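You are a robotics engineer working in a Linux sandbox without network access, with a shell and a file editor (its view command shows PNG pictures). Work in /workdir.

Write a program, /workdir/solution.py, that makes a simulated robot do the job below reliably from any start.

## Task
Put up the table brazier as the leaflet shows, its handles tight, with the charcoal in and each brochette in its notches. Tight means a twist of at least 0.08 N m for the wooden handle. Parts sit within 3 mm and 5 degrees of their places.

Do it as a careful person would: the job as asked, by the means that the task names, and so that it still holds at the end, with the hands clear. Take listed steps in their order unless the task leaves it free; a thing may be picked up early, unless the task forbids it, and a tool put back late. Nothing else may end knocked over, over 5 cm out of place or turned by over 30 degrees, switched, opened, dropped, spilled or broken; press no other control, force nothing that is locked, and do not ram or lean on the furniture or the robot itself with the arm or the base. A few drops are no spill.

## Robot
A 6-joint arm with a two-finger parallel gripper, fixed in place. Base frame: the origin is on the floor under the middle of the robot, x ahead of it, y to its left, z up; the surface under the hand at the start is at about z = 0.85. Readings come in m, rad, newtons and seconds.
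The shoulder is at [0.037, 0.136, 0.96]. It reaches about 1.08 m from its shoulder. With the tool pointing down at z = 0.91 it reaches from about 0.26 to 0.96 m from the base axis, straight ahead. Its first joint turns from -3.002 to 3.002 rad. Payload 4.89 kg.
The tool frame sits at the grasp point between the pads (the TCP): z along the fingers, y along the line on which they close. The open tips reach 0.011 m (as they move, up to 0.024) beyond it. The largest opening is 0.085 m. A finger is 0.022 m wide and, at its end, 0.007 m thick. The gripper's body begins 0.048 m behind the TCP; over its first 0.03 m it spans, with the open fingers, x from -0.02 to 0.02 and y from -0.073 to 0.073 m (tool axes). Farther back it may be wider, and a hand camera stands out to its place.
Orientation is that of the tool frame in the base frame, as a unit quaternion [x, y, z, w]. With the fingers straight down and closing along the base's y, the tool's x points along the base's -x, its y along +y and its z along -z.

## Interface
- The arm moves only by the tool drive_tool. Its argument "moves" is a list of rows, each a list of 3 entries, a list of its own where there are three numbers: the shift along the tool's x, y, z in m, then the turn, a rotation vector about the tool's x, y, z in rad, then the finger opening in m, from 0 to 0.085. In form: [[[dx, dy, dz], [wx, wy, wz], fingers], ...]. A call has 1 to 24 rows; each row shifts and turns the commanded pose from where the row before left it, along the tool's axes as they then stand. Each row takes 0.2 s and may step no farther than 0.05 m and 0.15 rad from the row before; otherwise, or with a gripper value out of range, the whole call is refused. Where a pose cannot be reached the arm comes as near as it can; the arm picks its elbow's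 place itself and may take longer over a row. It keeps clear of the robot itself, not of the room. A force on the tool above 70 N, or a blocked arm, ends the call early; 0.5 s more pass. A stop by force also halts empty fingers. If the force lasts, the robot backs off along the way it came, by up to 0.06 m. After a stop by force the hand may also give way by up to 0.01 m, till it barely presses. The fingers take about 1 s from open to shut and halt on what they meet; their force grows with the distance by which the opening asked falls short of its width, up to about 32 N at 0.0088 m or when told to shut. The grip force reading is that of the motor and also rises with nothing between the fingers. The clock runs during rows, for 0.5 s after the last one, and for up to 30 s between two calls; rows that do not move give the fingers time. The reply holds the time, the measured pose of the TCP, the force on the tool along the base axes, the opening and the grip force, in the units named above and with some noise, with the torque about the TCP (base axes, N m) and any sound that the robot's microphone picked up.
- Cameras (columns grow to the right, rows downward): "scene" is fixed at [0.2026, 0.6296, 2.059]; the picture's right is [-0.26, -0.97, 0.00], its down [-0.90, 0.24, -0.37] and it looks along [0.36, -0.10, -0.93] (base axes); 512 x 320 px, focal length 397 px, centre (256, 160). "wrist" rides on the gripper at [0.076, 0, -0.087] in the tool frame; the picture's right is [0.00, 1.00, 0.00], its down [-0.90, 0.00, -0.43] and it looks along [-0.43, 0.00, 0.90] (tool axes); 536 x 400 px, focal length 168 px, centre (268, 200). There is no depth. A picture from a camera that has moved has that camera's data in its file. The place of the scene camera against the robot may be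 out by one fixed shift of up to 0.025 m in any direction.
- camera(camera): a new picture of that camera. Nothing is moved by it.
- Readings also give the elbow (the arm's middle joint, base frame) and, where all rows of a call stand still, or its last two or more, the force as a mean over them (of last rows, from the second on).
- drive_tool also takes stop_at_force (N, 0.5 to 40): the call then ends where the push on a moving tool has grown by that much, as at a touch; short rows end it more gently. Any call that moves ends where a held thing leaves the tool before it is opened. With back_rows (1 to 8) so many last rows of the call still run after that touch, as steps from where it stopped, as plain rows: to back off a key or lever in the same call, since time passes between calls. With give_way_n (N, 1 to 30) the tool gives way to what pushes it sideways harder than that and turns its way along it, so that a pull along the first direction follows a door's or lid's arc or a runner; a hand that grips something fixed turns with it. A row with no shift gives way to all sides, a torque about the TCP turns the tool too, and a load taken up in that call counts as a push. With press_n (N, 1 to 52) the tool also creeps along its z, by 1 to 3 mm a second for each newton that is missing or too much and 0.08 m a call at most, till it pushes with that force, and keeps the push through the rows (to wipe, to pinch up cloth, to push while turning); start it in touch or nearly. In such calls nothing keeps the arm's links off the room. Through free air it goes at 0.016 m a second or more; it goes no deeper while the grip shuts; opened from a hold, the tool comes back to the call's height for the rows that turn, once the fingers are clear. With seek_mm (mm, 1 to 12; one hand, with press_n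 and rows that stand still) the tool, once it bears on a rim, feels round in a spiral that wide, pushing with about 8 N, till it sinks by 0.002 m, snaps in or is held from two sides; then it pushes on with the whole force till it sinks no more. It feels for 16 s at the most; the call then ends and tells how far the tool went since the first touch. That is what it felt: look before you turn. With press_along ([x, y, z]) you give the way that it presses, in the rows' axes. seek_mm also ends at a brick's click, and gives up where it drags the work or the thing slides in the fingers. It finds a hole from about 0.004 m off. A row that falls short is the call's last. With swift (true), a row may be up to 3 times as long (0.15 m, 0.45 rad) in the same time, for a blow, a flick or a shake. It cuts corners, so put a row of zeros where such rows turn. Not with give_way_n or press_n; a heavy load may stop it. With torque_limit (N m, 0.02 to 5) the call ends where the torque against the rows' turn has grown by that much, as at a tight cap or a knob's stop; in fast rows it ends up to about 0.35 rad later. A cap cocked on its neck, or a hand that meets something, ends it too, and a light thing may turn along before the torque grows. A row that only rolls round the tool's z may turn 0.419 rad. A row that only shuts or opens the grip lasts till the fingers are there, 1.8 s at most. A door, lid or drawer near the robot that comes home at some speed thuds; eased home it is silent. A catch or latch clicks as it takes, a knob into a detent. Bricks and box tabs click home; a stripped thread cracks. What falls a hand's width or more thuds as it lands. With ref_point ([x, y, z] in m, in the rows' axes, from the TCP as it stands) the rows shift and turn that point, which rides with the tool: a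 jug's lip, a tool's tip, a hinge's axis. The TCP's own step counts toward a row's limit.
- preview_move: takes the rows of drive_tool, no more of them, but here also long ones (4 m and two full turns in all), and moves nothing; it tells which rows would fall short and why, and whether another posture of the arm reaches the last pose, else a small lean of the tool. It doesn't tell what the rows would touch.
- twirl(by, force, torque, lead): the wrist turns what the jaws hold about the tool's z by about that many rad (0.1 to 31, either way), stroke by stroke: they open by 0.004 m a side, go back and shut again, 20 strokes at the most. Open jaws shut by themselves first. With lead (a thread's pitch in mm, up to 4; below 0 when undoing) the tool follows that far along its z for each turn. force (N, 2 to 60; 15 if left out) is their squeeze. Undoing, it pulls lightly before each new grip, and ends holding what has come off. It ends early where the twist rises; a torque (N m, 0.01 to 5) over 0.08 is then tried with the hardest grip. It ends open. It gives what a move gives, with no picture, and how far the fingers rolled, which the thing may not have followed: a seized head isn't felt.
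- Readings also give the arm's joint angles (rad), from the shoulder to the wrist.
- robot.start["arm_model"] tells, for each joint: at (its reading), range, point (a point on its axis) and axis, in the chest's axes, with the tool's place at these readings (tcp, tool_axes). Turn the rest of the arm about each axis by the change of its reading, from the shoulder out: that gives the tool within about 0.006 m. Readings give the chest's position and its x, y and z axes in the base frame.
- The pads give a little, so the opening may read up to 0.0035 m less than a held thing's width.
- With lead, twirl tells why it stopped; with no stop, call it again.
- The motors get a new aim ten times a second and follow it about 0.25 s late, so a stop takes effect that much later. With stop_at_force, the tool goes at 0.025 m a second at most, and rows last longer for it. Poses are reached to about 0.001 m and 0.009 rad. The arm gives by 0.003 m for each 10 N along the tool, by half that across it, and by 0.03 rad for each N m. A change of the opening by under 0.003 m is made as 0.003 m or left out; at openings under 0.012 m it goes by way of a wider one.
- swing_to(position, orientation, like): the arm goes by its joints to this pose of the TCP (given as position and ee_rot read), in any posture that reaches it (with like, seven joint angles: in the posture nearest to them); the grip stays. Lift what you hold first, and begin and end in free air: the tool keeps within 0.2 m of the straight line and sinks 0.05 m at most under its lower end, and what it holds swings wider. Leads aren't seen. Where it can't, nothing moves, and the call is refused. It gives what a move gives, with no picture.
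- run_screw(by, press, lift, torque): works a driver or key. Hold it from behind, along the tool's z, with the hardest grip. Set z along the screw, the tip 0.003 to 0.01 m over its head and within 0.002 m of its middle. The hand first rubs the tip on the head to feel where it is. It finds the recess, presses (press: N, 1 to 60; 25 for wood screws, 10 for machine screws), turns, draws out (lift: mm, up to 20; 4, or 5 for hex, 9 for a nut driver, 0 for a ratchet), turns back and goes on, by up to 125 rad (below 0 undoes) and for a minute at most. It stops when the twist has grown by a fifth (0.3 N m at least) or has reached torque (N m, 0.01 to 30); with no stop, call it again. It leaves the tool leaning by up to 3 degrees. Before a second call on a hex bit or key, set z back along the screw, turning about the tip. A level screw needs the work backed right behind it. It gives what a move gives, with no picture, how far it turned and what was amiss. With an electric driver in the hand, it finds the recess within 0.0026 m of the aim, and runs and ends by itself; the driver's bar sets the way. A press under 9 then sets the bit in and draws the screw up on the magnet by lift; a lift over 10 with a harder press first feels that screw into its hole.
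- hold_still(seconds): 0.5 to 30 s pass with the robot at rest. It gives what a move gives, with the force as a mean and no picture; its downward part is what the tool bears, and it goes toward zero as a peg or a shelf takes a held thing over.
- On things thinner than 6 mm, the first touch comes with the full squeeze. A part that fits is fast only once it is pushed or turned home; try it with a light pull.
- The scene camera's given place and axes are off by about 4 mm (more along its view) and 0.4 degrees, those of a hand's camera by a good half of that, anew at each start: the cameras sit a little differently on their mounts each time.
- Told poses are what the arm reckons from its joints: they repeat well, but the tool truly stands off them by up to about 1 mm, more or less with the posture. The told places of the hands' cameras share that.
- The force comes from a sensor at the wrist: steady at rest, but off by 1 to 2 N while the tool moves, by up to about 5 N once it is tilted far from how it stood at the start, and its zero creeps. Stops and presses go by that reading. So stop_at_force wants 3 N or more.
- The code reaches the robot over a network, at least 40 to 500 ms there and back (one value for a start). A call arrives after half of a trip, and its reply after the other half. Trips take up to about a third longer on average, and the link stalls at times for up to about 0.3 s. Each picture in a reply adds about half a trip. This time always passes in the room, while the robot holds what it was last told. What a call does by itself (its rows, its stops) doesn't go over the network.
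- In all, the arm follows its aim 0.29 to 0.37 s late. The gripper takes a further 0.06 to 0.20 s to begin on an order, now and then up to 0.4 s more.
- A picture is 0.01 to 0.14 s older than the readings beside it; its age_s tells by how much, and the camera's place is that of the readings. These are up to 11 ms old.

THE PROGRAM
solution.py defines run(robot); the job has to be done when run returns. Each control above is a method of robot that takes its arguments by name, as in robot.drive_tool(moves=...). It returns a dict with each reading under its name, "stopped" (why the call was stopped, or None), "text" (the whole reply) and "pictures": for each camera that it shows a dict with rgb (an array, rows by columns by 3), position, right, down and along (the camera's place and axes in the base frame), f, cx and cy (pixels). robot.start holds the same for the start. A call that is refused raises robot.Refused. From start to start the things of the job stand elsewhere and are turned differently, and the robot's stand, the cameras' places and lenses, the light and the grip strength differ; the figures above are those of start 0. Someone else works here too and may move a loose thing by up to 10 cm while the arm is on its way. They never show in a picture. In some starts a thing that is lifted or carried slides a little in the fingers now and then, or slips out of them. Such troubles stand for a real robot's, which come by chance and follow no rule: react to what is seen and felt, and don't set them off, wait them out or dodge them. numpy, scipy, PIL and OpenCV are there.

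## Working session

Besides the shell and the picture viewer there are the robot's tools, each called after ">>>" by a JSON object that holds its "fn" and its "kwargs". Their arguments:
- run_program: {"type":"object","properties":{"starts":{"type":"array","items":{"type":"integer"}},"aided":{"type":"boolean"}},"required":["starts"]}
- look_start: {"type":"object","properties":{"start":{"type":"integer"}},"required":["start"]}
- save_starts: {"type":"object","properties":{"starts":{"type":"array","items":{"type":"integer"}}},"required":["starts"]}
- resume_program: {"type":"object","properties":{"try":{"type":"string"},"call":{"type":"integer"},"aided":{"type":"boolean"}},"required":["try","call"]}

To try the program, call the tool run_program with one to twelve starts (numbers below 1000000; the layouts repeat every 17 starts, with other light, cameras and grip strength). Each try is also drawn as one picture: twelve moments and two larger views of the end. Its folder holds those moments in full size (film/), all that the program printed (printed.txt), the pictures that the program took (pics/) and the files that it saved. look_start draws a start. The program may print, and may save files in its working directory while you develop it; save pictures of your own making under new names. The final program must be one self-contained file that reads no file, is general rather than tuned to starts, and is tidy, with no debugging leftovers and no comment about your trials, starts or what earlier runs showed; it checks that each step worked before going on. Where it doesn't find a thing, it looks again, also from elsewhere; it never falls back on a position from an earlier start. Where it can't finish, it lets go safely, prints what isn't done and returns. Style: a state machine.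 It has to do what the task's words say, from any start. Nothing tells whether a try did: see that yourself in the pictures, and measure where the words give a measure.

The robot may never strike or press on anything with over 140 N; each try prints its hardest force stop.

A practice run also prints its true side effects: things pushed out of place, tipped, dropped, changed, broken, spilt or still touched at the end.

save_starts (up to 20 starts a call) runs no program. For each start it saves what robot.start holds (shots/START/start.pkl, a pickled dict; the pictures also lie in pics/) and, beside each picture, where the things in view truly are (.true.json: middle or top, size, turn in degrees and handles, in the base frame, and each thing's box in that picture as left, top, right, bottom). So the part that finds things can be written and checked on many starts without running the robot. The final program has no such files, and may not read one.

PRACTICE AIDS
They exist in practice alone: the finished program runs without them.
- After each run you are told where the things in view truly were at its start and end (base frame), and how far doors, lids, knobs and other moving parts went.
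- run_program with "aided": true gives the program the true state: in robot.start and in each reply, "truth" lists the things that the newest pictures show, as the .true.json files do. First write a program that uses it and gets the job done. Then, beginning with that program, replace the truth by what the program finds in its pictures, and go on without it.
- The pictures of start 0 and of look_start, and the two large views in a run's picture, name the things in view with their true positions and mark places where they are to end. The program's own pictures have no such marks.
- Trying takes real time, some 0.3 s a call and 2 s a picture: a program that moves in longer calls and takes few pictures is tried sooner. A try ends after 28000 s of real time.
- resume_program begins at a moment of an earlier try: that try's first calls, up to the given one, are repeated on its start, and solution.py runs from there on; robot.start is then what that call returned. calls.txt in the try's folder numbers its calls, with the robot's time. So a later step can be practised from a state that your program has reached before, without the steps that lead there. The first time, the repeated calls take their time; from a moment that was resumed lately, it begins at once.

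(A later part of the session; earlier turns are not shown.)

```bash
cd /workdir; wc -l src/*.py; cat src/00_head.py src/10_shape.py src/20_models.py
```

```text
   90 src/00_head.py
  109 src/10_shape.py
  113 src/20_models.py
  134 src/30_vision.py
  200 src/40_kinds.py
   79 src/50_room.py
  146 src/55_search.py
  217 src/60_arm.py
  253 src/70_site.py
  173 src/80_plan.py
  401 src/90_job.py
 1915 total
"""Puts up the table brazier: pan, grate, charcoal, end plates, sides, handles, brochettes.

Every part has a small solid model. Its edges are fitted to pictures of the hand camera:
on the table before it is taken, in the fingers before it is set down, and in its place
afterwards. Grasps and paths are chosen against a height map of all that has been seen.
Lengths are in metres, but the solids of the models are written in millimetres.
"""
import collections
import dataclasses
import enum
import functools
import itertools
import math

import cv2
import numpy as np
from scipy.linalg import block_diag
from scipy.spatial import ConvexHull
from scipy.spatial.transform import Rotation

MM = 0.001
DEG = math.pi / 180
EX, EY, EZ = np.eye(3)
HOME = np.eye(4)


# ---------------------------------------------------------------- poses (4 x 4 matrices)

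def norm(vectors):
    return np.linalg.norm(vectors, axis=-1)


def unit(vectors):
    vectors = np.asarray(vectors, float)
    return vectors / np.maximum(norm(vectors), 1e-12)[..., None]


def pose(position=(0, 0, 0), axes=None):
    matrix = np.eye(4)
    matrix[:3, 3] = position
    if axes is not None:
        matrix[:3, :3] = axes
    return matrix


def shift(x=0.0, y=0.0, z=0.0):
    return pose((x, y, z))


def nudge(twist):
    """The pose made of a shift and a rotation vector."""
    return pose(twist[:3], cv2.Rodrigues(np.array(twist[3:], float))[0])


def turn(axis, angle):
    return nudge((0, 0, 0, *(unit(axis) * angle)))


def inverse(matrix):
    return pose(-matrix[:3, :3].T @ matrix[:3, 3], matrix[:3, :3].T)


def carry(matrix, points):
    return np.asarray(points) @ matrix[:3, :3].T + matrix[:3, 3]


def between(first, second):
    """Shift and rotation vector that lead from one pose to another, in the first one's axes."""
    step = inverse(first) @ second
    return np.r_[step[:3, 3], Rotation.from_matrix(step[:3, :3]).as_rotvec()]


def blend(first, second, share):
    return first @ nudge(share * between(first, second))


def raised(matrix, height):
    return shift(z=height) @ matrix


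def angle_between(first, second):
    return math.acos(np.clip(unit(first) @ unit(second), -1, 1))


def spins(count):
    """Evenly spread turns about z."""
    return [turn(EZ, 2 * math.pi * k / count) for k in range(count)]


DOWNWARD = turn(EY, math.pi)


# ---------------------------------------------------------------- solid models

def box(xs, ys, zs):
    """Corner points of a box given by its ranges in millimetres."""
    return np.array(list(itertools.product(xs, ys, zs)), float) * MM


def lathe(profile, centre=(0, 0), sides=24):
    """Points of a convex body of revolution about z; profile holds (radius, z) in millimetres."""
    angles = np.arange(sides) * 2 * math.pi / sides
    return np.array([(centre[0] + r * math.cos(a), centre[1] + r * math.sin(a), z)
                     for r, z in profile for a in angles]) * MM


def hull(*solids):
    return np.vstack(solids)


def mirrored(solids, xs=(1, -1), ys=(1, -1)):
    return [points * (sx, sy, 1) for sx in xs for sy in ys for points in solids]


class Shape:
    """A rigid thing made of convex solids; marks are closed lines on it, each with its normal."""

    def __init__(self, solids, marks=()):
        self.solids = list(solids)
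        self.marks = list(marks)
        self.hulls = [ConvexHull(points) for points in self.solids]
        self.planes = [np.unique(solid.equations.round(7), axis=0) for solid in self.hulls]
        self.bounds = [(points.mean(0), norm(points - points.mean(0)).max()) for points in self.solids]
        self.corners = np.vstack(self.solids)
        self.middle = (self.corners.min(0) + self.corners.max(0)) / 2
        self.radius = norm(self.corners - self.middle).max()

    def edges(self):
        """Points along all edges: place, direction, the normals of both faces, and if it is sharp."""
        lines = []
        for points, solid in zip(self.solids, self.hulls):
            for face, neighbours in enumerate(solid.neighbors):
                for k, other in enumerate(neighbours):
                    one, two = solid.equations[face, :3], solid.equations[other, :3]
                    if other > face and one @ two < 0.9999:
                        lines.append((*points[np.delete(solid.simplices[face], k)], one, two, one @ two < 0.8))
        for line, normal in self.marks:
            lines += [(a, b, normal, normal, True) for a, b in zip(line, np.roll(line, -1, axis=0))]
        rows = []
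        for a, b, one, two, sharp in lines:
            count = round(norm(b - a) / (2 * MM) + 0.2)
            rows += [(*(a + (i + 0.5) / count * (b - a)), *unit(b - a), *one, *two, sharp) for i in range(count)]
        rows = np.array(rows)
        points, one, two = rows[:, :3], rows[:, 6:9], rows[:, 9:12]
        sunk = points - 0.05 * MM * unit(one + two)
        rows = rows[(self.depth(sunk + 0.15 * MM * one) < 0) & (self.depth(sunk + 0.15 * MM * two) < 0)]
        return rows[:, :3], rows[:, 3:6], rows[:, 6:9], rows[:, 9:12], rows[:, 12] > 0

    def skin(self):
        """Points spread over the surface, the closer the smaller a solid is."""
        found = []
        for points, solid, (_, radius) in zip(self.solids, self.hulls, self.bounds):
            spacing = np.clip(radius / 4, 4 * MM, 9 * MM)
            spread = [points]
            for a, b, c in points[solid.simplices]:
                n = math.ceil(max(norm(b - a), norm(c - a), norm(c - b)) / spacing * 1.5)
                spread.append([a + (b - a) * i / n + (c - a) * j / n for i in range(n + 1) for j in range(n + 1 - i)])
            spread = np.vstack(spread)
            first = np.unique(np.floor(spread / spacing), axis=0, return_index=True)[1]
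            found.append(spread[np.union1d(first, np.arange(len(points)))])
        found = np.vstack(found)
        return found[self.depth(found) < 0.5 * MM]

    def depth(self, points):
        """How deep the points lie in the thing; below zero, about how far they are from it."""
        return np.max([-(points @ p[:, :3].T + p[:, 3]).max(1) for p in self.planes], axis=0)

    def hides(self, eye, points, margin=-0.05 * MM):
        """Which of the points the thing, grown by the margin, hides from the eye."""
        rays = points - eye
        ways = unit(rays)
        hidden = np.zeros(len(points), bool)

        def passing(middle, radius):
            offset = middle - eye
            return offset @ offset - (ways @ offset) ** 2 < (radius + 2 * max(margin, 0)) ** 2

        if not passing(self.middle, self.radius).any():
            return hidden
        for planes, bound in zip(self.planes, self.bounds):
            near = np.flatnonzero(passing(*bound) & ~hidden)
            if len(near):
                slope = rays[near] @ planes[:, :3].T
                slope[np.abs(slope) < 1e-12] = 1e-12
                at = (margin - planes[:, :3] @ eye - planes[:, 3]) / slope
                enter, leave = np.where(slope < 0, at, 0).max(1), np.where(slope > 0, at, 1).min(1)
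                hidden[near] = np.maximum(enter, 0) < np.minimum(leave, 1)
        return hidden

    def shown(self, eye):
        """The edge points that show from the eye, their directions, and which of them are outline."""
        points, ways, one, two, sharp = self.edges
        first, second = (one * (eye - points)).sum(1) > 0, (two * (eye - points)).sum(1) > 0
        outline = first != second
        index = np.flatnonzero(outline | (first & second & sharp))
        index = index[~self.hides(eye, points[index])]
        return points[index], ways[index], outline[index]


# ---------------------------------------------------------------- the hand

WIDE_OPEN = 0.085
PAD_HALF_WIDTH = 11 * MM
CAMERA_MOUNT = pose((0.076, 0, -0.088), [(0, -0.9022, -0.4313), (1, 0, 0), (0, -0.4313, 0.9022)])


def fingertip(opening):
    """How far the tips reach beyond the TCP; the fingers swing on links as they open."""
    link = 57.15 * MM
    return 24.3 * MM - link + math.sqrt(link ** 2 - (opening / 2 - 5.5 * MM) ** 2)


@functools.cache
def hand_shape(millimetres, whole):
    y, tip = millimetres / 2, fingertip(millimetres * MM) / MM
    finger = [box((-11, 11), (y, y + 7.5), (tip - 37.5, tip)),
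              hull(box((-11, 11), (y + 2, y + 9), (tip - 17,)), box((-14, 14), (y + 1, y + 18), (tip - 36, tip - 48))),
              hull(box((-20, 20), (y + 1, y + 14), (tip - 39, tip - 50)), box((-20, 20), (7, 19), (-72, -84))),
              hull(box((-14.5, 14.5), (y + 1, y + 22), (tip - 40,)), box((-14.5, 14.5), (y + 31,), (tip - 48, tip - 54)),
                   box((-14.5, 14.5), (8, 72), (-64, -80)))]
    solids = mirrored(finger, xs=(1,)) + [box((-22, 22), (-40, 40), (-85, -48))]
    if whole:
        solids += [lathe([(42, -82), (42, -200)], sides=12), box((-62, -30), (-22, 22), (-122, -84)),
                   box((62, 102), (-15, 15), (-122, -80))]
    return Shape(solids)


def hand(opening, whole=True):
    """The gripper at this opening: whole, or only as much of it as its own camera sees."""
    return hand_shape(round(float(np.clip(opening, 0, WIDE_OPEN)) / MM), whole)


# ---------------------------------------------------------------- the board and what stands round it

TABLE_HEIGHT = 0.85
BOARD_THICKNESS = 12 * MM
BOARD = Shape([box((-120, 120), (-469, 469), (-12, 0))])
FITTINGS = Shape([box((x - 2, x + 2), (-460, -238), (0, 23)) for x in (-5, 96)]
                 + mirrored([box((-92, -44), (200, 216), (0, 11)), box((93, 108), (167, 215), (0, 11)),
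                             box((93, 108), (25, 73), (0, 11))], xs=(1,)))
LEAFLET = hull(box((122, 450), (314, 756), (-12,)), box((269, 450), (314, 756), (256,)))
MILL = [lathe([(150, -12), (150, 230)], (330, 200)), box((142, 200), (175, 220), (-12, 103))]
CLUTTER = Shape([LEAFLET, *MILL, box((200, 450), (-900, 20), (-12, 450)), box((250, 450), (0, 320), (-12, 380)),
                 box((-60, 200), (-900, -488), (-12, 70)), box((-120, 200), (-900, -650), (-12, 260)),
                 box((-450, 200), (730, 900), (-12, 100))])


# ---------------------------------------------------------------- the brazier's parts

FRAME_HEIGHT = 30 * MM
POST = [box((46.2, 55.8), (111.1, 120.4), (0, 42)), box((44.7, 55.8), (109.3, 120.4), (-30, -3)),
        box((54.5, 55.8), (101.1, 111.1), (0, 42)), box((44.5, 46.3), (101.1, 111.1), (0, 42)),
        box((36, 46.2), (119.5, 120.4), (0, 42)), box((36, 46.2), (109.5, 111.6), (0, 42))]
STUD = [box((-16, 16), (120.4, 175.5), (-3, 0)), lathe([(3.2, 0), (3.2, 14)], (0, 160), 12)]
FRAME = Shape([box((-55.8, 55.8), (-120.4, 120.4), (-3, 0))] + mirrored(POST) + mirrored(STUD, xs=(1,)))

PAN = Shape([box((-105, 105), (-42.5, 42.5), (0, 3))]
            + mirrored([box((-105, 105), (39.5, 42.5), (3, 16))], xs=(1,))
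            + mirrored([box((102, 105), (-39.5, 39.5), (3, 16))], ys=(1,)))

RINGS = [(x, y) for y in (-23.5, 23.5) for x in (-68, 0, 68)]
GRATE = Shape([box((-105, 105), (-42.5, 42.5), (0, 4)), box((-20, 20), (-2, 2), (4, 22))]
              + [lathe([(18.5, 4), (18.5, 8.5)], centre) for centre in RINGS],
              [(lathe([(15.5, 8.5)], centre, 32), EZ) for centre in RINGS])

BRIQUETTE = Shape([lathe([(12.6, -10.5), (14, -8.7), (14, 8.7), (12.6, 10.5)])])

HANDLE = Shape([lathe([(11, -26), (11, -10)]), lathe([(11, -10), (15, -2), (15, 17.3), (12.5, 20)])],
               [(lathe([(4.5, -26)], sides=12), -EZ)])

SKEWER = [lathe([(4.4, -113.3), (6.1, -108), (6.1, -65), (4.2, -60.3)], sides=16),
          lathe([(2, -60.3), (2, -42)], sides=8), lathe([(1.4, 42), (1.4, 63), (0.6, 68)], sides=8)]
SAUSAGE = Shape(SKEWER + [lathe([(3.5, -42), (10.2, -34.5), (10.2, 34.5), (3.5, 42)], sides=12)])
CUBES = Shape(SKEWER + [lathe([(8, -42.3), (10.5, -39.5), (10.5, 39.5), (8, 42.3)], sides=12)])

NOTCHES = (-85, -51, -17, 17, 51, 85)


def diamonds(count, pitch):
    corners = np.array([(-5, 1.5, 22), (0, 1.5, 30), (5, 1.5, 22), (0, 1.5, 14)])
    return [((corners * (1, side, 1) + ((k - (count - 1) / 2) * pitch, 0, 0)) * MM, side * EY)
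            for k in range(count) for side in (1, -1)]


def teeth():
    def flanks(half_gap):
        return zip([-109.5] + [x + half_gap for x in NOTCHES], [x - half_gap for x in NOTCHES] + [109.5])

    return [hull(box(foot, (-1.5, 1.5), (53.5,)), box(top, (-1.5, 1.5), (60,)))
            for foot, top in zip(flanks(2.7), flanks(8))]


END_PLATE = Shape([box((-44.5, 44.5), (-1.5, 1.5), (0, 60))], diamonds(3, 20))
SIDE = Shape([box((-109.5, 109.5), (-1.5, 1.5), (0, 53.5))] + teeth(), diamonds(9, 21))


class Thing:
    """A shape at a pose in the base frame."""

    def __init__(self, shape, at):
        self.shape = shape
        self.pose = at

    @property
    def middle(self):
        return carry(self.pose, self.shape.middle)

    def hides(self, eye, points, margin):
        back = inverse(self.pose)
        return self.shape.hides(carry(back, eye), carry(back, points), margin)
```

```bash
cd /workdir; cat src/30_vision.py src/40_kinds.py
```

```text
# ---------------------------------------------------------------- pictures and edge fits

class View:
    """A picture with its camera's pose, and the hand as it stood in it."""

    def __init__(self, picture, correction=HOME, gripper=None):
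        axes = Rotation.from_matrix(np.array([picture[k] for k in ("right", "down", "along")]).T).as_matrix()
        self.told = pose(picture["position"], axes)
        self.camera = self.told @ correction
        self.gripper = gripper
        self.focal = picture["f"]
        self.centre = np.array([picture["cx"], picture["cy"]]) - 0.5
        self.image = cv2.GaussianBlur(np.asarray(picture["rgb"], np.float32), (0, 0), 0.6)
        self.size = np.array(self.image.shape[1::-1])
        self.grain = np.percentile(norm(self.image[:, 1:] - self.image[:, :-1]), 40)

    @property
    def eye(self):
        return self.camera[:3, 3]

    def pixels(self, points):
        """Where points of the base frame show, and which of them lie in the picture."""
        local = carry(inverse(self.camera), points)
        spots = local[..., :2] / np.maximum(local[..., 2:], 1e-6) * self.focal + self.centre
        return spots, ((spots > 3) & (spots < self.size - 4)).all(-1)

    def sample(self, image, spots, method=cv2.INTER_LINEAR):
        return cv2.remap(image, spots.astype(np.float32), None, method, borderMode=cv2.BORDER_REPLICATE)

    def sees(self, points, others=()):
        """Which points lie in the picture, hidden neither by the hand nor by the other things."""
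        free = self.pixels(points)[1]
        blockers = [(thing, 0.3 * MM) for thing in others] + [(self.gripper, 0.8 * MM)] * bool(self.gripper)
        for thing, margin in blockers:
            if free.any():
                free[free] = ~thing.hides(self.eye, points[free], margin)
        return free

    def strength(self, contrast):
        """A contrast across an edge on a scale from 0 (grain) to 1 (plain edge)."""
        return np.clip((contrast - self.grain) / (12 + 2 * self.grain), 0, 1)

    def nearest_edges(self, spots, normals, reach):
        """How far along each normal the likeliest edge lies, in pixels, and how strong it is."""
        steps = np.arange(-reach - 1, reach + 1.01, 0.5)
        lines = spots[:, None] + steps[:, None] * normals[:, None]
        aside = normals[:, None, ::-1] * (-1, 1)
        profile = sum(self.sample(self.image, lines + k * aside, cv2.INTER_CUBIC) for k in (-1, 0, 1)) / 3
        slope = norm(profile[:, 2:] - profile[:, :-2])
        before, here, after = slope[:, :-2], slope[:, 1:-1], slope[:, 2:]
        merit = np.sqrt(here) * (here >= before) * (here >= after) * np.exp(-(steps[2:-2] / reach) ** 2)
        best = np.arange(len(spots)), merit.argmax(1)
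        bend = np.minimum(before[best] - 2 * here[best] + after[best], -1e-6)
        offsets = steps[2:-2][best[1]] + np.clip(0.25 * (before[best] - after[best]) / bend, -0.5, 0.5)
        return offsets, self.strength(here[best]) * (merit[best] > 0)


class Tracing:
    """The edges of a shape that show in one view, to be laid over the picture."""

    def __init__(self, shape, at, view, others):
        self.view = view
        points, ways, outline = shape.shown(carry(inverse(at), view.eye))
        free = view.sees(carry(at, points), others)
        self.points, self.ways, self.outline = points[free], ways[free], outline[free]
        self.share = free.mean() if len(free) else 0.0

    def compare(self, at, reach):
        """Offsets to the picture's edges, their weights, and how the offsets change with the points."""
        view = self.view
        relative = inverse(view.camera) @ at
        local = carry(relative, self.points)
        depth = np.maximum(local[:, 2:], 0.01)
        ways = self.ways @ relative[:3, :3].T
        along = (ways[:, :2] - local[:, :2] * ways[:, 2:] / depth) * view.focal / depth
        normals = unit(along)[:, ::-1] * (-1, 1)
        offsets, strengths = view.nearest_edges(local[:, :2] / depth * view.focal + view.centre, normals, reach)
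        lengths = np.minimum(norm(along) * 2 * MM, 2.5)
        pull = np.c_[normals, -(normals * local[:, :2]).sum(1) / depth[:, 0]] * view.focal / depth
        return offsets, strengths, lengths, pull, local, relative

    def support(self, at):
        """How much of the traced edges the picture bears out, and how long they are in pixels."""
        offsets, strengths, lengths = self.compare(at, 2)[:3]
        weights = lengths * np.where(self.outline, 1, 0.3)
        return weights @ (strengths * np.exp(-(offsets / 1.1) ** 2)) / weights.sum(), weights.sum()


def tracings(shape, at, views, others):
    traced = [Tracing(shape, at, view, others) for view in views]
    return [tracing for tracing in traced if len(tracing.points) >= 8]


def support(shape, at, views, others=()):
    """The share of a shape's edges that the views bear out."""
    results = np.array([tracing.support(at) for tracing in tracings(shape, at, views, others)]).reshape(-1, 2)
    return results[:, 0] @ results[:, 1] / (results[:, 1].sum() + 10)


def belief(shifts, turns, about=HOME):
    """How firmly a pose is held to its prior, from standard deviations in millimetres and degrees
    along the axes of a pivot, which is given in the pose's own axes."""
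    axes = about[:3, :3].T
    at_pivot = np.block([[axes, axes @ np.cross(np.eye(3), about[:3, 3]).T], [np.zeros((3, 3)), axes]])
    scaled = at_pivot / np.r_[np.broadcast_to(shifts, 3) * MM, np.broadcast_to(turns, 3) * DEG][:, None]
    return scaled.T @ scaled


def fit(shape, start, views, others, firmness, reaches=(5, 3, 2, 1.5), prior=None, recalibrate=False):
    """The pose near the start that lays the shape's edges on those of the views.

    With recalibrate, the camera's place on its mount is fitted too and the views are corrected.
    """
    at, prior = start, start if prior is None else prior
    stiffness = block_diag(firmness, belief(4, 0.5) if recalibrate else belief(1e-3, 1e-4))
    for reach in reaches:
        traced = tracings(shape, at, views, others)
        for _ in range(3 if traced else 0):
            remount = between(views[0].told, views[0].camera) * recalibrate
            matrix, vector = stiffness, -stiffness @ np.r_[between(prior, at), remount]
            for tracing in traced:
                offsets, strengths, lengths, pull, local, relative = tracing.compare(at, reach)
                own = pull @ relative[:3, :3]
                rows = np.c_[own, np.cross(tracing.points, own), -pull, -np.cross(local, pull)]
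                weights = strengths * lengths * np.where(tracing.outline, 0.3, 0.15) / (1 + (offsets / (0.35 * reach)) ** 2)
                matrix = matrix + rows.T @ (rows * weights[:, None])
                vector = vector + rows.T @ (weights * offsets)
            step = np.linalg.solve(matrix, vector)
            at = at @ nudge(step[:6])
            for view in views if recalibrate else ():
                view.camera = view.camera @ nudge(step[6:])
    return at


# ---------------------------------------------------------------- kinds of parts

# Colours as ranges of log(red / green), log(blue / green) and log(green), each less that of the table.
ANY = (-9, 9)
STEEL = ((-0.15, 0.08), (-0.07, 0.22), ANY)
SOOT = ((-0.08, 0.08), (-0.07, 0.14), (-9, -0.5))
RUST = ((0.13, 0.34), (-0.3, 0.02), (-9, -0.45))
ENAMEL = ((-9, -0.06), (-0.45, 0.05), ANY)
WOOD = ((0.17, 0.37), (-0.55, -0.22), ANY)
MINCE = ((0.35, 9), (-0.2, 0.05), ANY)
POULTRY = ((0.0, 0.37), (-9, -0.43), (-0.55, 9))
PEPPER = ((-9, -0.22), (-9, -0.33), ANY)

LYING = turn(EY, 90 * DEG)
TOP_TO_ROBOT = turn(EY, -90 * DEG)
ALONGSIDE = turn(EZ, 90 * DEG)
FLAT = turn(EX, 90 * DEG)

# The tool's pose against the part when it holds it, and when it has come up to it. These differ
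# only where the part is pinched askew and tips up as it is lifted; tip is then that turn.
Grasp = collections.namedtuple("Grasp", "tool reach width cost tip")


@dataclasses.dataclass(eq=False)
class Kind:
    """What is known about one kind of part."""

    name: str
    count: int
    shape: Shape
    paint: list                 # points in it, each lot with the colour that shows there
    attitudes: list             # ways in which it may be found lying or standing
    twins: list                 # turns that leave it looking the same
    grasps: list
    homes: tuple = ()           # its holders on the board
    rests: tuple = ()           # lists of places to set it down for a new grip, the handiest list first
    round: bool = False
    squeeze: float = WIDE_OPEN  # by how much less than its width the fingers are asked to open
    snag: float = 11 * MM       # stopped this far above its seat, it has caught on something
    leeway: float = 1.8 * MM    # how far off its seat it may be left


def attitudes(rest, period=0, step=1):
    return [turn(EZ, yaw * DEG) @ rest for yaw in np.arange(0, max(period, step), step)]


def pinches(bite, width, leans, cost=0.0):
    """Grasps whose lowest fingertip corner stands at the bite's origin. The fingers come down the bite's
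    z and close along its y; they lean about that line, with the camera on either side."""
    tip = fingertip(width)
    for lean in leans:
        for side, half_turn in itertools.product((1, -1) if lean else (1,), spins(2)):
            angle = side * lean * DEG
            corner = carry(turn(EY, angle), (-side * PAD_HALF_WIDTH, 0, 0))
            tool = shift(-corner[0] * 0.7 * min(lean / 30, 1), 0, -corner[2]) @ turn(EY, angle) @ shift(z=-tip)
            yield Grasp(bite @ tool @ half_turn, bite @ tool @ half_turn, width, cost + lean / 30, None)


def spot(x, y, z, yaw=0):
    """A pose from millimetres and degrees."""
    return shift(x * MM, y * MM, z * MM) @ turn(EZ, yaw * DEG)


def from_above(x, y, z):
    return spot(x, y, z) @ DOWNWARD


def from_side(z, depth):
    """A bite square to the axis of a round part, reaching past that axis by the depth."""
    return shift(z=z * MM) @ inverse(LYING) @ from_above(0, 0, -depth)


def on_table(shape, attitude):
    """Places on the table in front of the board."""
    height = -BOARD_THICKNESS - carry(attitude, shape.corners)[:, 2].min()
    return [shift(x * MM, y * MM, height) @ attitude for x in range(-290, -160, 40) for y in range(-440, 441, 40)]


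def pan_grasps():
    for x in (0, -20, 20, -40, 40):
        yield from pinches(from_above(x, 41, 5.5), 3 * MM, (0, 10, 20, 30, 40), abs(x) / 40)
    for y in (0, -20, 20):
        yield from pinches(from_above(103.5, y, 5.5) @ turn(EZ, 90 * DEG), 3 * MM, (0, 15, 30, 40), 3 + abs(y) / 40)


def grate_grasps():
    yield from pinches(from_above(0, 0, 10.5), 4 * MM, (0, 10, 20, 30, 40))


def briquette_grasps():
    yield from pinches(from_above(0, 0, -3.5), 28 * MM, (0, 10, 20, 32, 45, 58))
    yield from pinches(from_above(0, 0, 2.5), 28 * MM, (0, 15), 2.5)
    yield from pinches(from_above(0, 0, -7), 28 * MM, (35, 45, 55), 2)
    for z, (depth, cost) in itertools.product((0, 5), ((6, 1), (3, 2.5))):
        yield from pinches(from_side(z, depth), 28 * MM, (0, 8, 15, 22, 30), cost + z / 4)
    for depth, cost in ((6, 2), (0, 2.5), (-4, 3.5)):
        yield from pinches(from_side(0, depth) @ ALONGSIDE, 21 * MM, (0, 15, 30, 45), cost)
    for yaw, width in ((10, 30.5), (22, 32.5), (35, 33), (50, 32.5), (62, 30.5)):
        for side in (1, -1):
            yield from pinches(from_side(0, 8) @ turn(EZ, side * yaw * DEG), width * MM, (0, 11, 22, 34, 46), 5)


def plate_grasps(offsets):
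    """By the faces from above. A flat plate is taken by its edges, or, if its top edge juts out
    over that of the board, scooped up with one finger under it."""
    for x in offsets:
        yield from pinches(from_above(x, 0, 42), 3 * MM, (0, 10, 20, 30, 40), abs(x) / 30)
        for face in spins(2):
            yield from pinches(face @ shift(x * MM, 0, 30 * MM) @ inverse(FLAT) @ from_above(0, 0, -2.2), 60 * MM, (0,), abs(x) / 30)
    top, tip = np.array([0, 0, 60 * MM]), turn(EX, -35 * DEG)
    for face, grasp in itertools.product(spins(2), pinches(from_above(0, 0, 52.5), 3 * MM, (0,))):
        reach = pose(top - carry(tip, top) + carry(tip, 6.1 * MM * EY) - 1 * MM * EZ) @ tip @ grasp.tool
        yield Grasp(face @ grasp.tool, face @ reach, 3 * MM, 0, face @ tip @ inverse(face))


def handle_grasps():
    yield from pinches(from_above(0, 0, -2), 30 * MM, (0, 3, 6, 35, 45, 55))
    yield from pinches(DOWNWARD @ from_above(0, 0, -15), 30 * MM, (35, 45, 55), 2)
    for z, (depth, cost) in itertools.product((6, 12, 18, 0, -4), ((7, 1), (4, 2), (2.2, 4))):
        yield from pinches(from_side(z, depth), 30 * MM, (0, 15, 30), cost + abs(z - 6) / 6)
    for depth, cost in ((7, 3), (1.5, 3.5)):
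        yield from pinches(from_side(-3, depth) @ ALONGSIDE, 46 * MM, (0, 15, 30), cost)


def brochette_grasps():
    for z, cost in ((-75, 0), (-86, 0.3), (-98, 0.8)):
        for depth, extra in ((7.5, 0), (4, 0.7)):
            yield from pinches(from_side(z, depth), 12 * MM, (0, 15, 30), cost + extra)


def brochette_kind(name, shape, colour):
    paint = [(box((0,), (0,), range(-34, 35, 17)), colour), (box((0,), (0,), (-104, -86, -68)), WOOD)]
    rack = tuple(spot(45.5, -252 - 39 * k, 16) @ LYING for k in range(6))
    return Kind(name, 2, shape, paint, attitudes(LYING, 360, 3), spins(24), list(brochette_grasps()),
                homes=rack, rests=(on_table(shape, LYING),), round=True, squeeze=4 * MM)


def plate_kind(name, shape, painted, holders, offsets):
    standing_or_flat = attitudes(HOME, 180, 3) + attitudes(FLAT, 360, 4)
    paint = [(box(painted, (0,), (36, 48)), ENAMEL)]
    jutting = [spot(-78, y, 1.5, -90) @ FLAT for y in range(-400, 401, 40)]
    return Kind(name, 2, shape, paint, standing_or_flat, spins(2), list(plate_grasps(offsets)),
                homes=tuple(holders), rests=(jutting,), squeeze=6 * MM)


ASH_PAN = Kind("ash pan", 1, PAN, [(box((-85, -40, 0, 40, 85), (-25, 25), (3,)), STEEL)],
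               attitudes(HOME, 180, 3), spins(2), list(pan_grasps()), rests=(on_table(PAN, ALONGSIDE),),
               leeway=1.2 * MM)
FIRE_GRATE = Kind("grate", 1, GRATE, [(box((-100, -68, -34, 0, 34, 68, 100), (-39, 0, 39), (4,)), RUST)],
                  attitudes(HOME, 180, 3), spins(2), list(grate_grasps()), rests=(on_table(GRATE, ALONGSIDE),),
                  leeway=1.2 * MM)
CHARCOAL = Kind("briquette", 6, BRIQUETTE, [(box((-6, 6), (-6, 6), (-4, 4)), SOOT)],
                attitudes(HOME) + attitudes(LYING, 180, 15), spins(24) + [spin @ DOWNWARD for spin in spins(24)],
                list(briquette_grasps()), rests=(on_table(BRIQUETTE, HOME), on_table(BRIQUETTE, TOP_TO_ROBOT)),
                round=True, squeeze=4.5 * MM, snag=2.2 * MM, leeway=2.4 * MM)
END = plate_kind("end plate", END_PLATE, (-34, -12, 12, 34), [spot(-68, y, 0) for y in (-208, 208)], (0, -15, 15))
NOTCHED_SIDE = plate_kind("notched side", SIDE, (-98, -60, -20, 20, 60, 98),
                          [spot(100.5, y, 0, 90) for y in (-120, 120)], (0, -34, 34, -68, 68))
KNOB = Kind("handle", 2, HANDLE, [(box((-5, 5), (-5, 5), (-18, 12)), WOOD)],
            [HOME, DOWNWARD] + attitudes(LYING, 360, 12), spins(24), list(handle_grasps()),
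            rests=(on_table(HANDLE, HOME), on_table(HANDLE, TOP_TO_ROBOT)), round=True, leeway=2.4 * MM)
KEFTA = brochette_kind("kefta brochette", SAUSAGE, MINCE)
CHICKEN = brochette_kind("chicken brochette", CUBES, POULTRY)
PEPPERS = brochette_kind("pepper brochette", CUBES, PEPPER)
BROCHETTES = (KEFTA, PEPPERS, CHICKEN)
KINDS = (NOTCHED_SIDE, END, *BROCHETTES, FIRE_GRATE, ASH_PAN, CHARCOAL, KNOB)

# The leaflet's steps: a kind of part and its seat in the frame's axes.
Step = collections.namedtuple("Step", "kind seat")
STEPS = ([Step(ASH_PAN, spot(0, 0, 0, 90)), Step(FIRE_GRATE, spot(0, 0, 16, 90))]
         + [Step(CHARCOAL, spot(-y, x, 30.5)) for x, y in RINGS]
         + [Step(END, spot(0, y, 0)) for y in (115.5, -115.5)]
         + [Step(NOTCHED_SIDE, spot(x, 0, 0, 90)) for x in (50.5, -50.5)]
         + [Step(KNOB, spot(0, y, 26)) for y in (160, -160)]
         + [Step(kind, spot(0, y, 55.3) @ LYING)
            for kind, y in zip((KEFTA, CHICKEN, PEPPERS, PEPPERS, CHICKEN, KEFTA), NOTCHES)])
FIRST_BROCHETTE = len(STEPS) - len(NOTCHES)


class Part(Thing):
    """A loose part; step is the number of the step that it has been set in place for, if any."""

    def __init__(self, kind, at):
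        super().__init__(kind.shape, at)
        self.kind = kind
        self.step = None
        self.setbacks = 0

    def tilt(self, place):
        """The angle between the part's axis and that of a place."""
        return min(angle_between((self.pose @ twin)[:3, 2], place[:3, 2]) for twin in self.kind.twins)

    def misfit(self, place):
        """By how far and by what angle the part is off a place, whichever way round it may sit."""
        distance = norm(self.middle - carry(place, self.shape.middle))
        if self.kind.round:
            return distance, self.tilt(place)
        return distance, min(norm(between(self.pose @ twin, place)[3:]) for twin in self.kind.twins)
```

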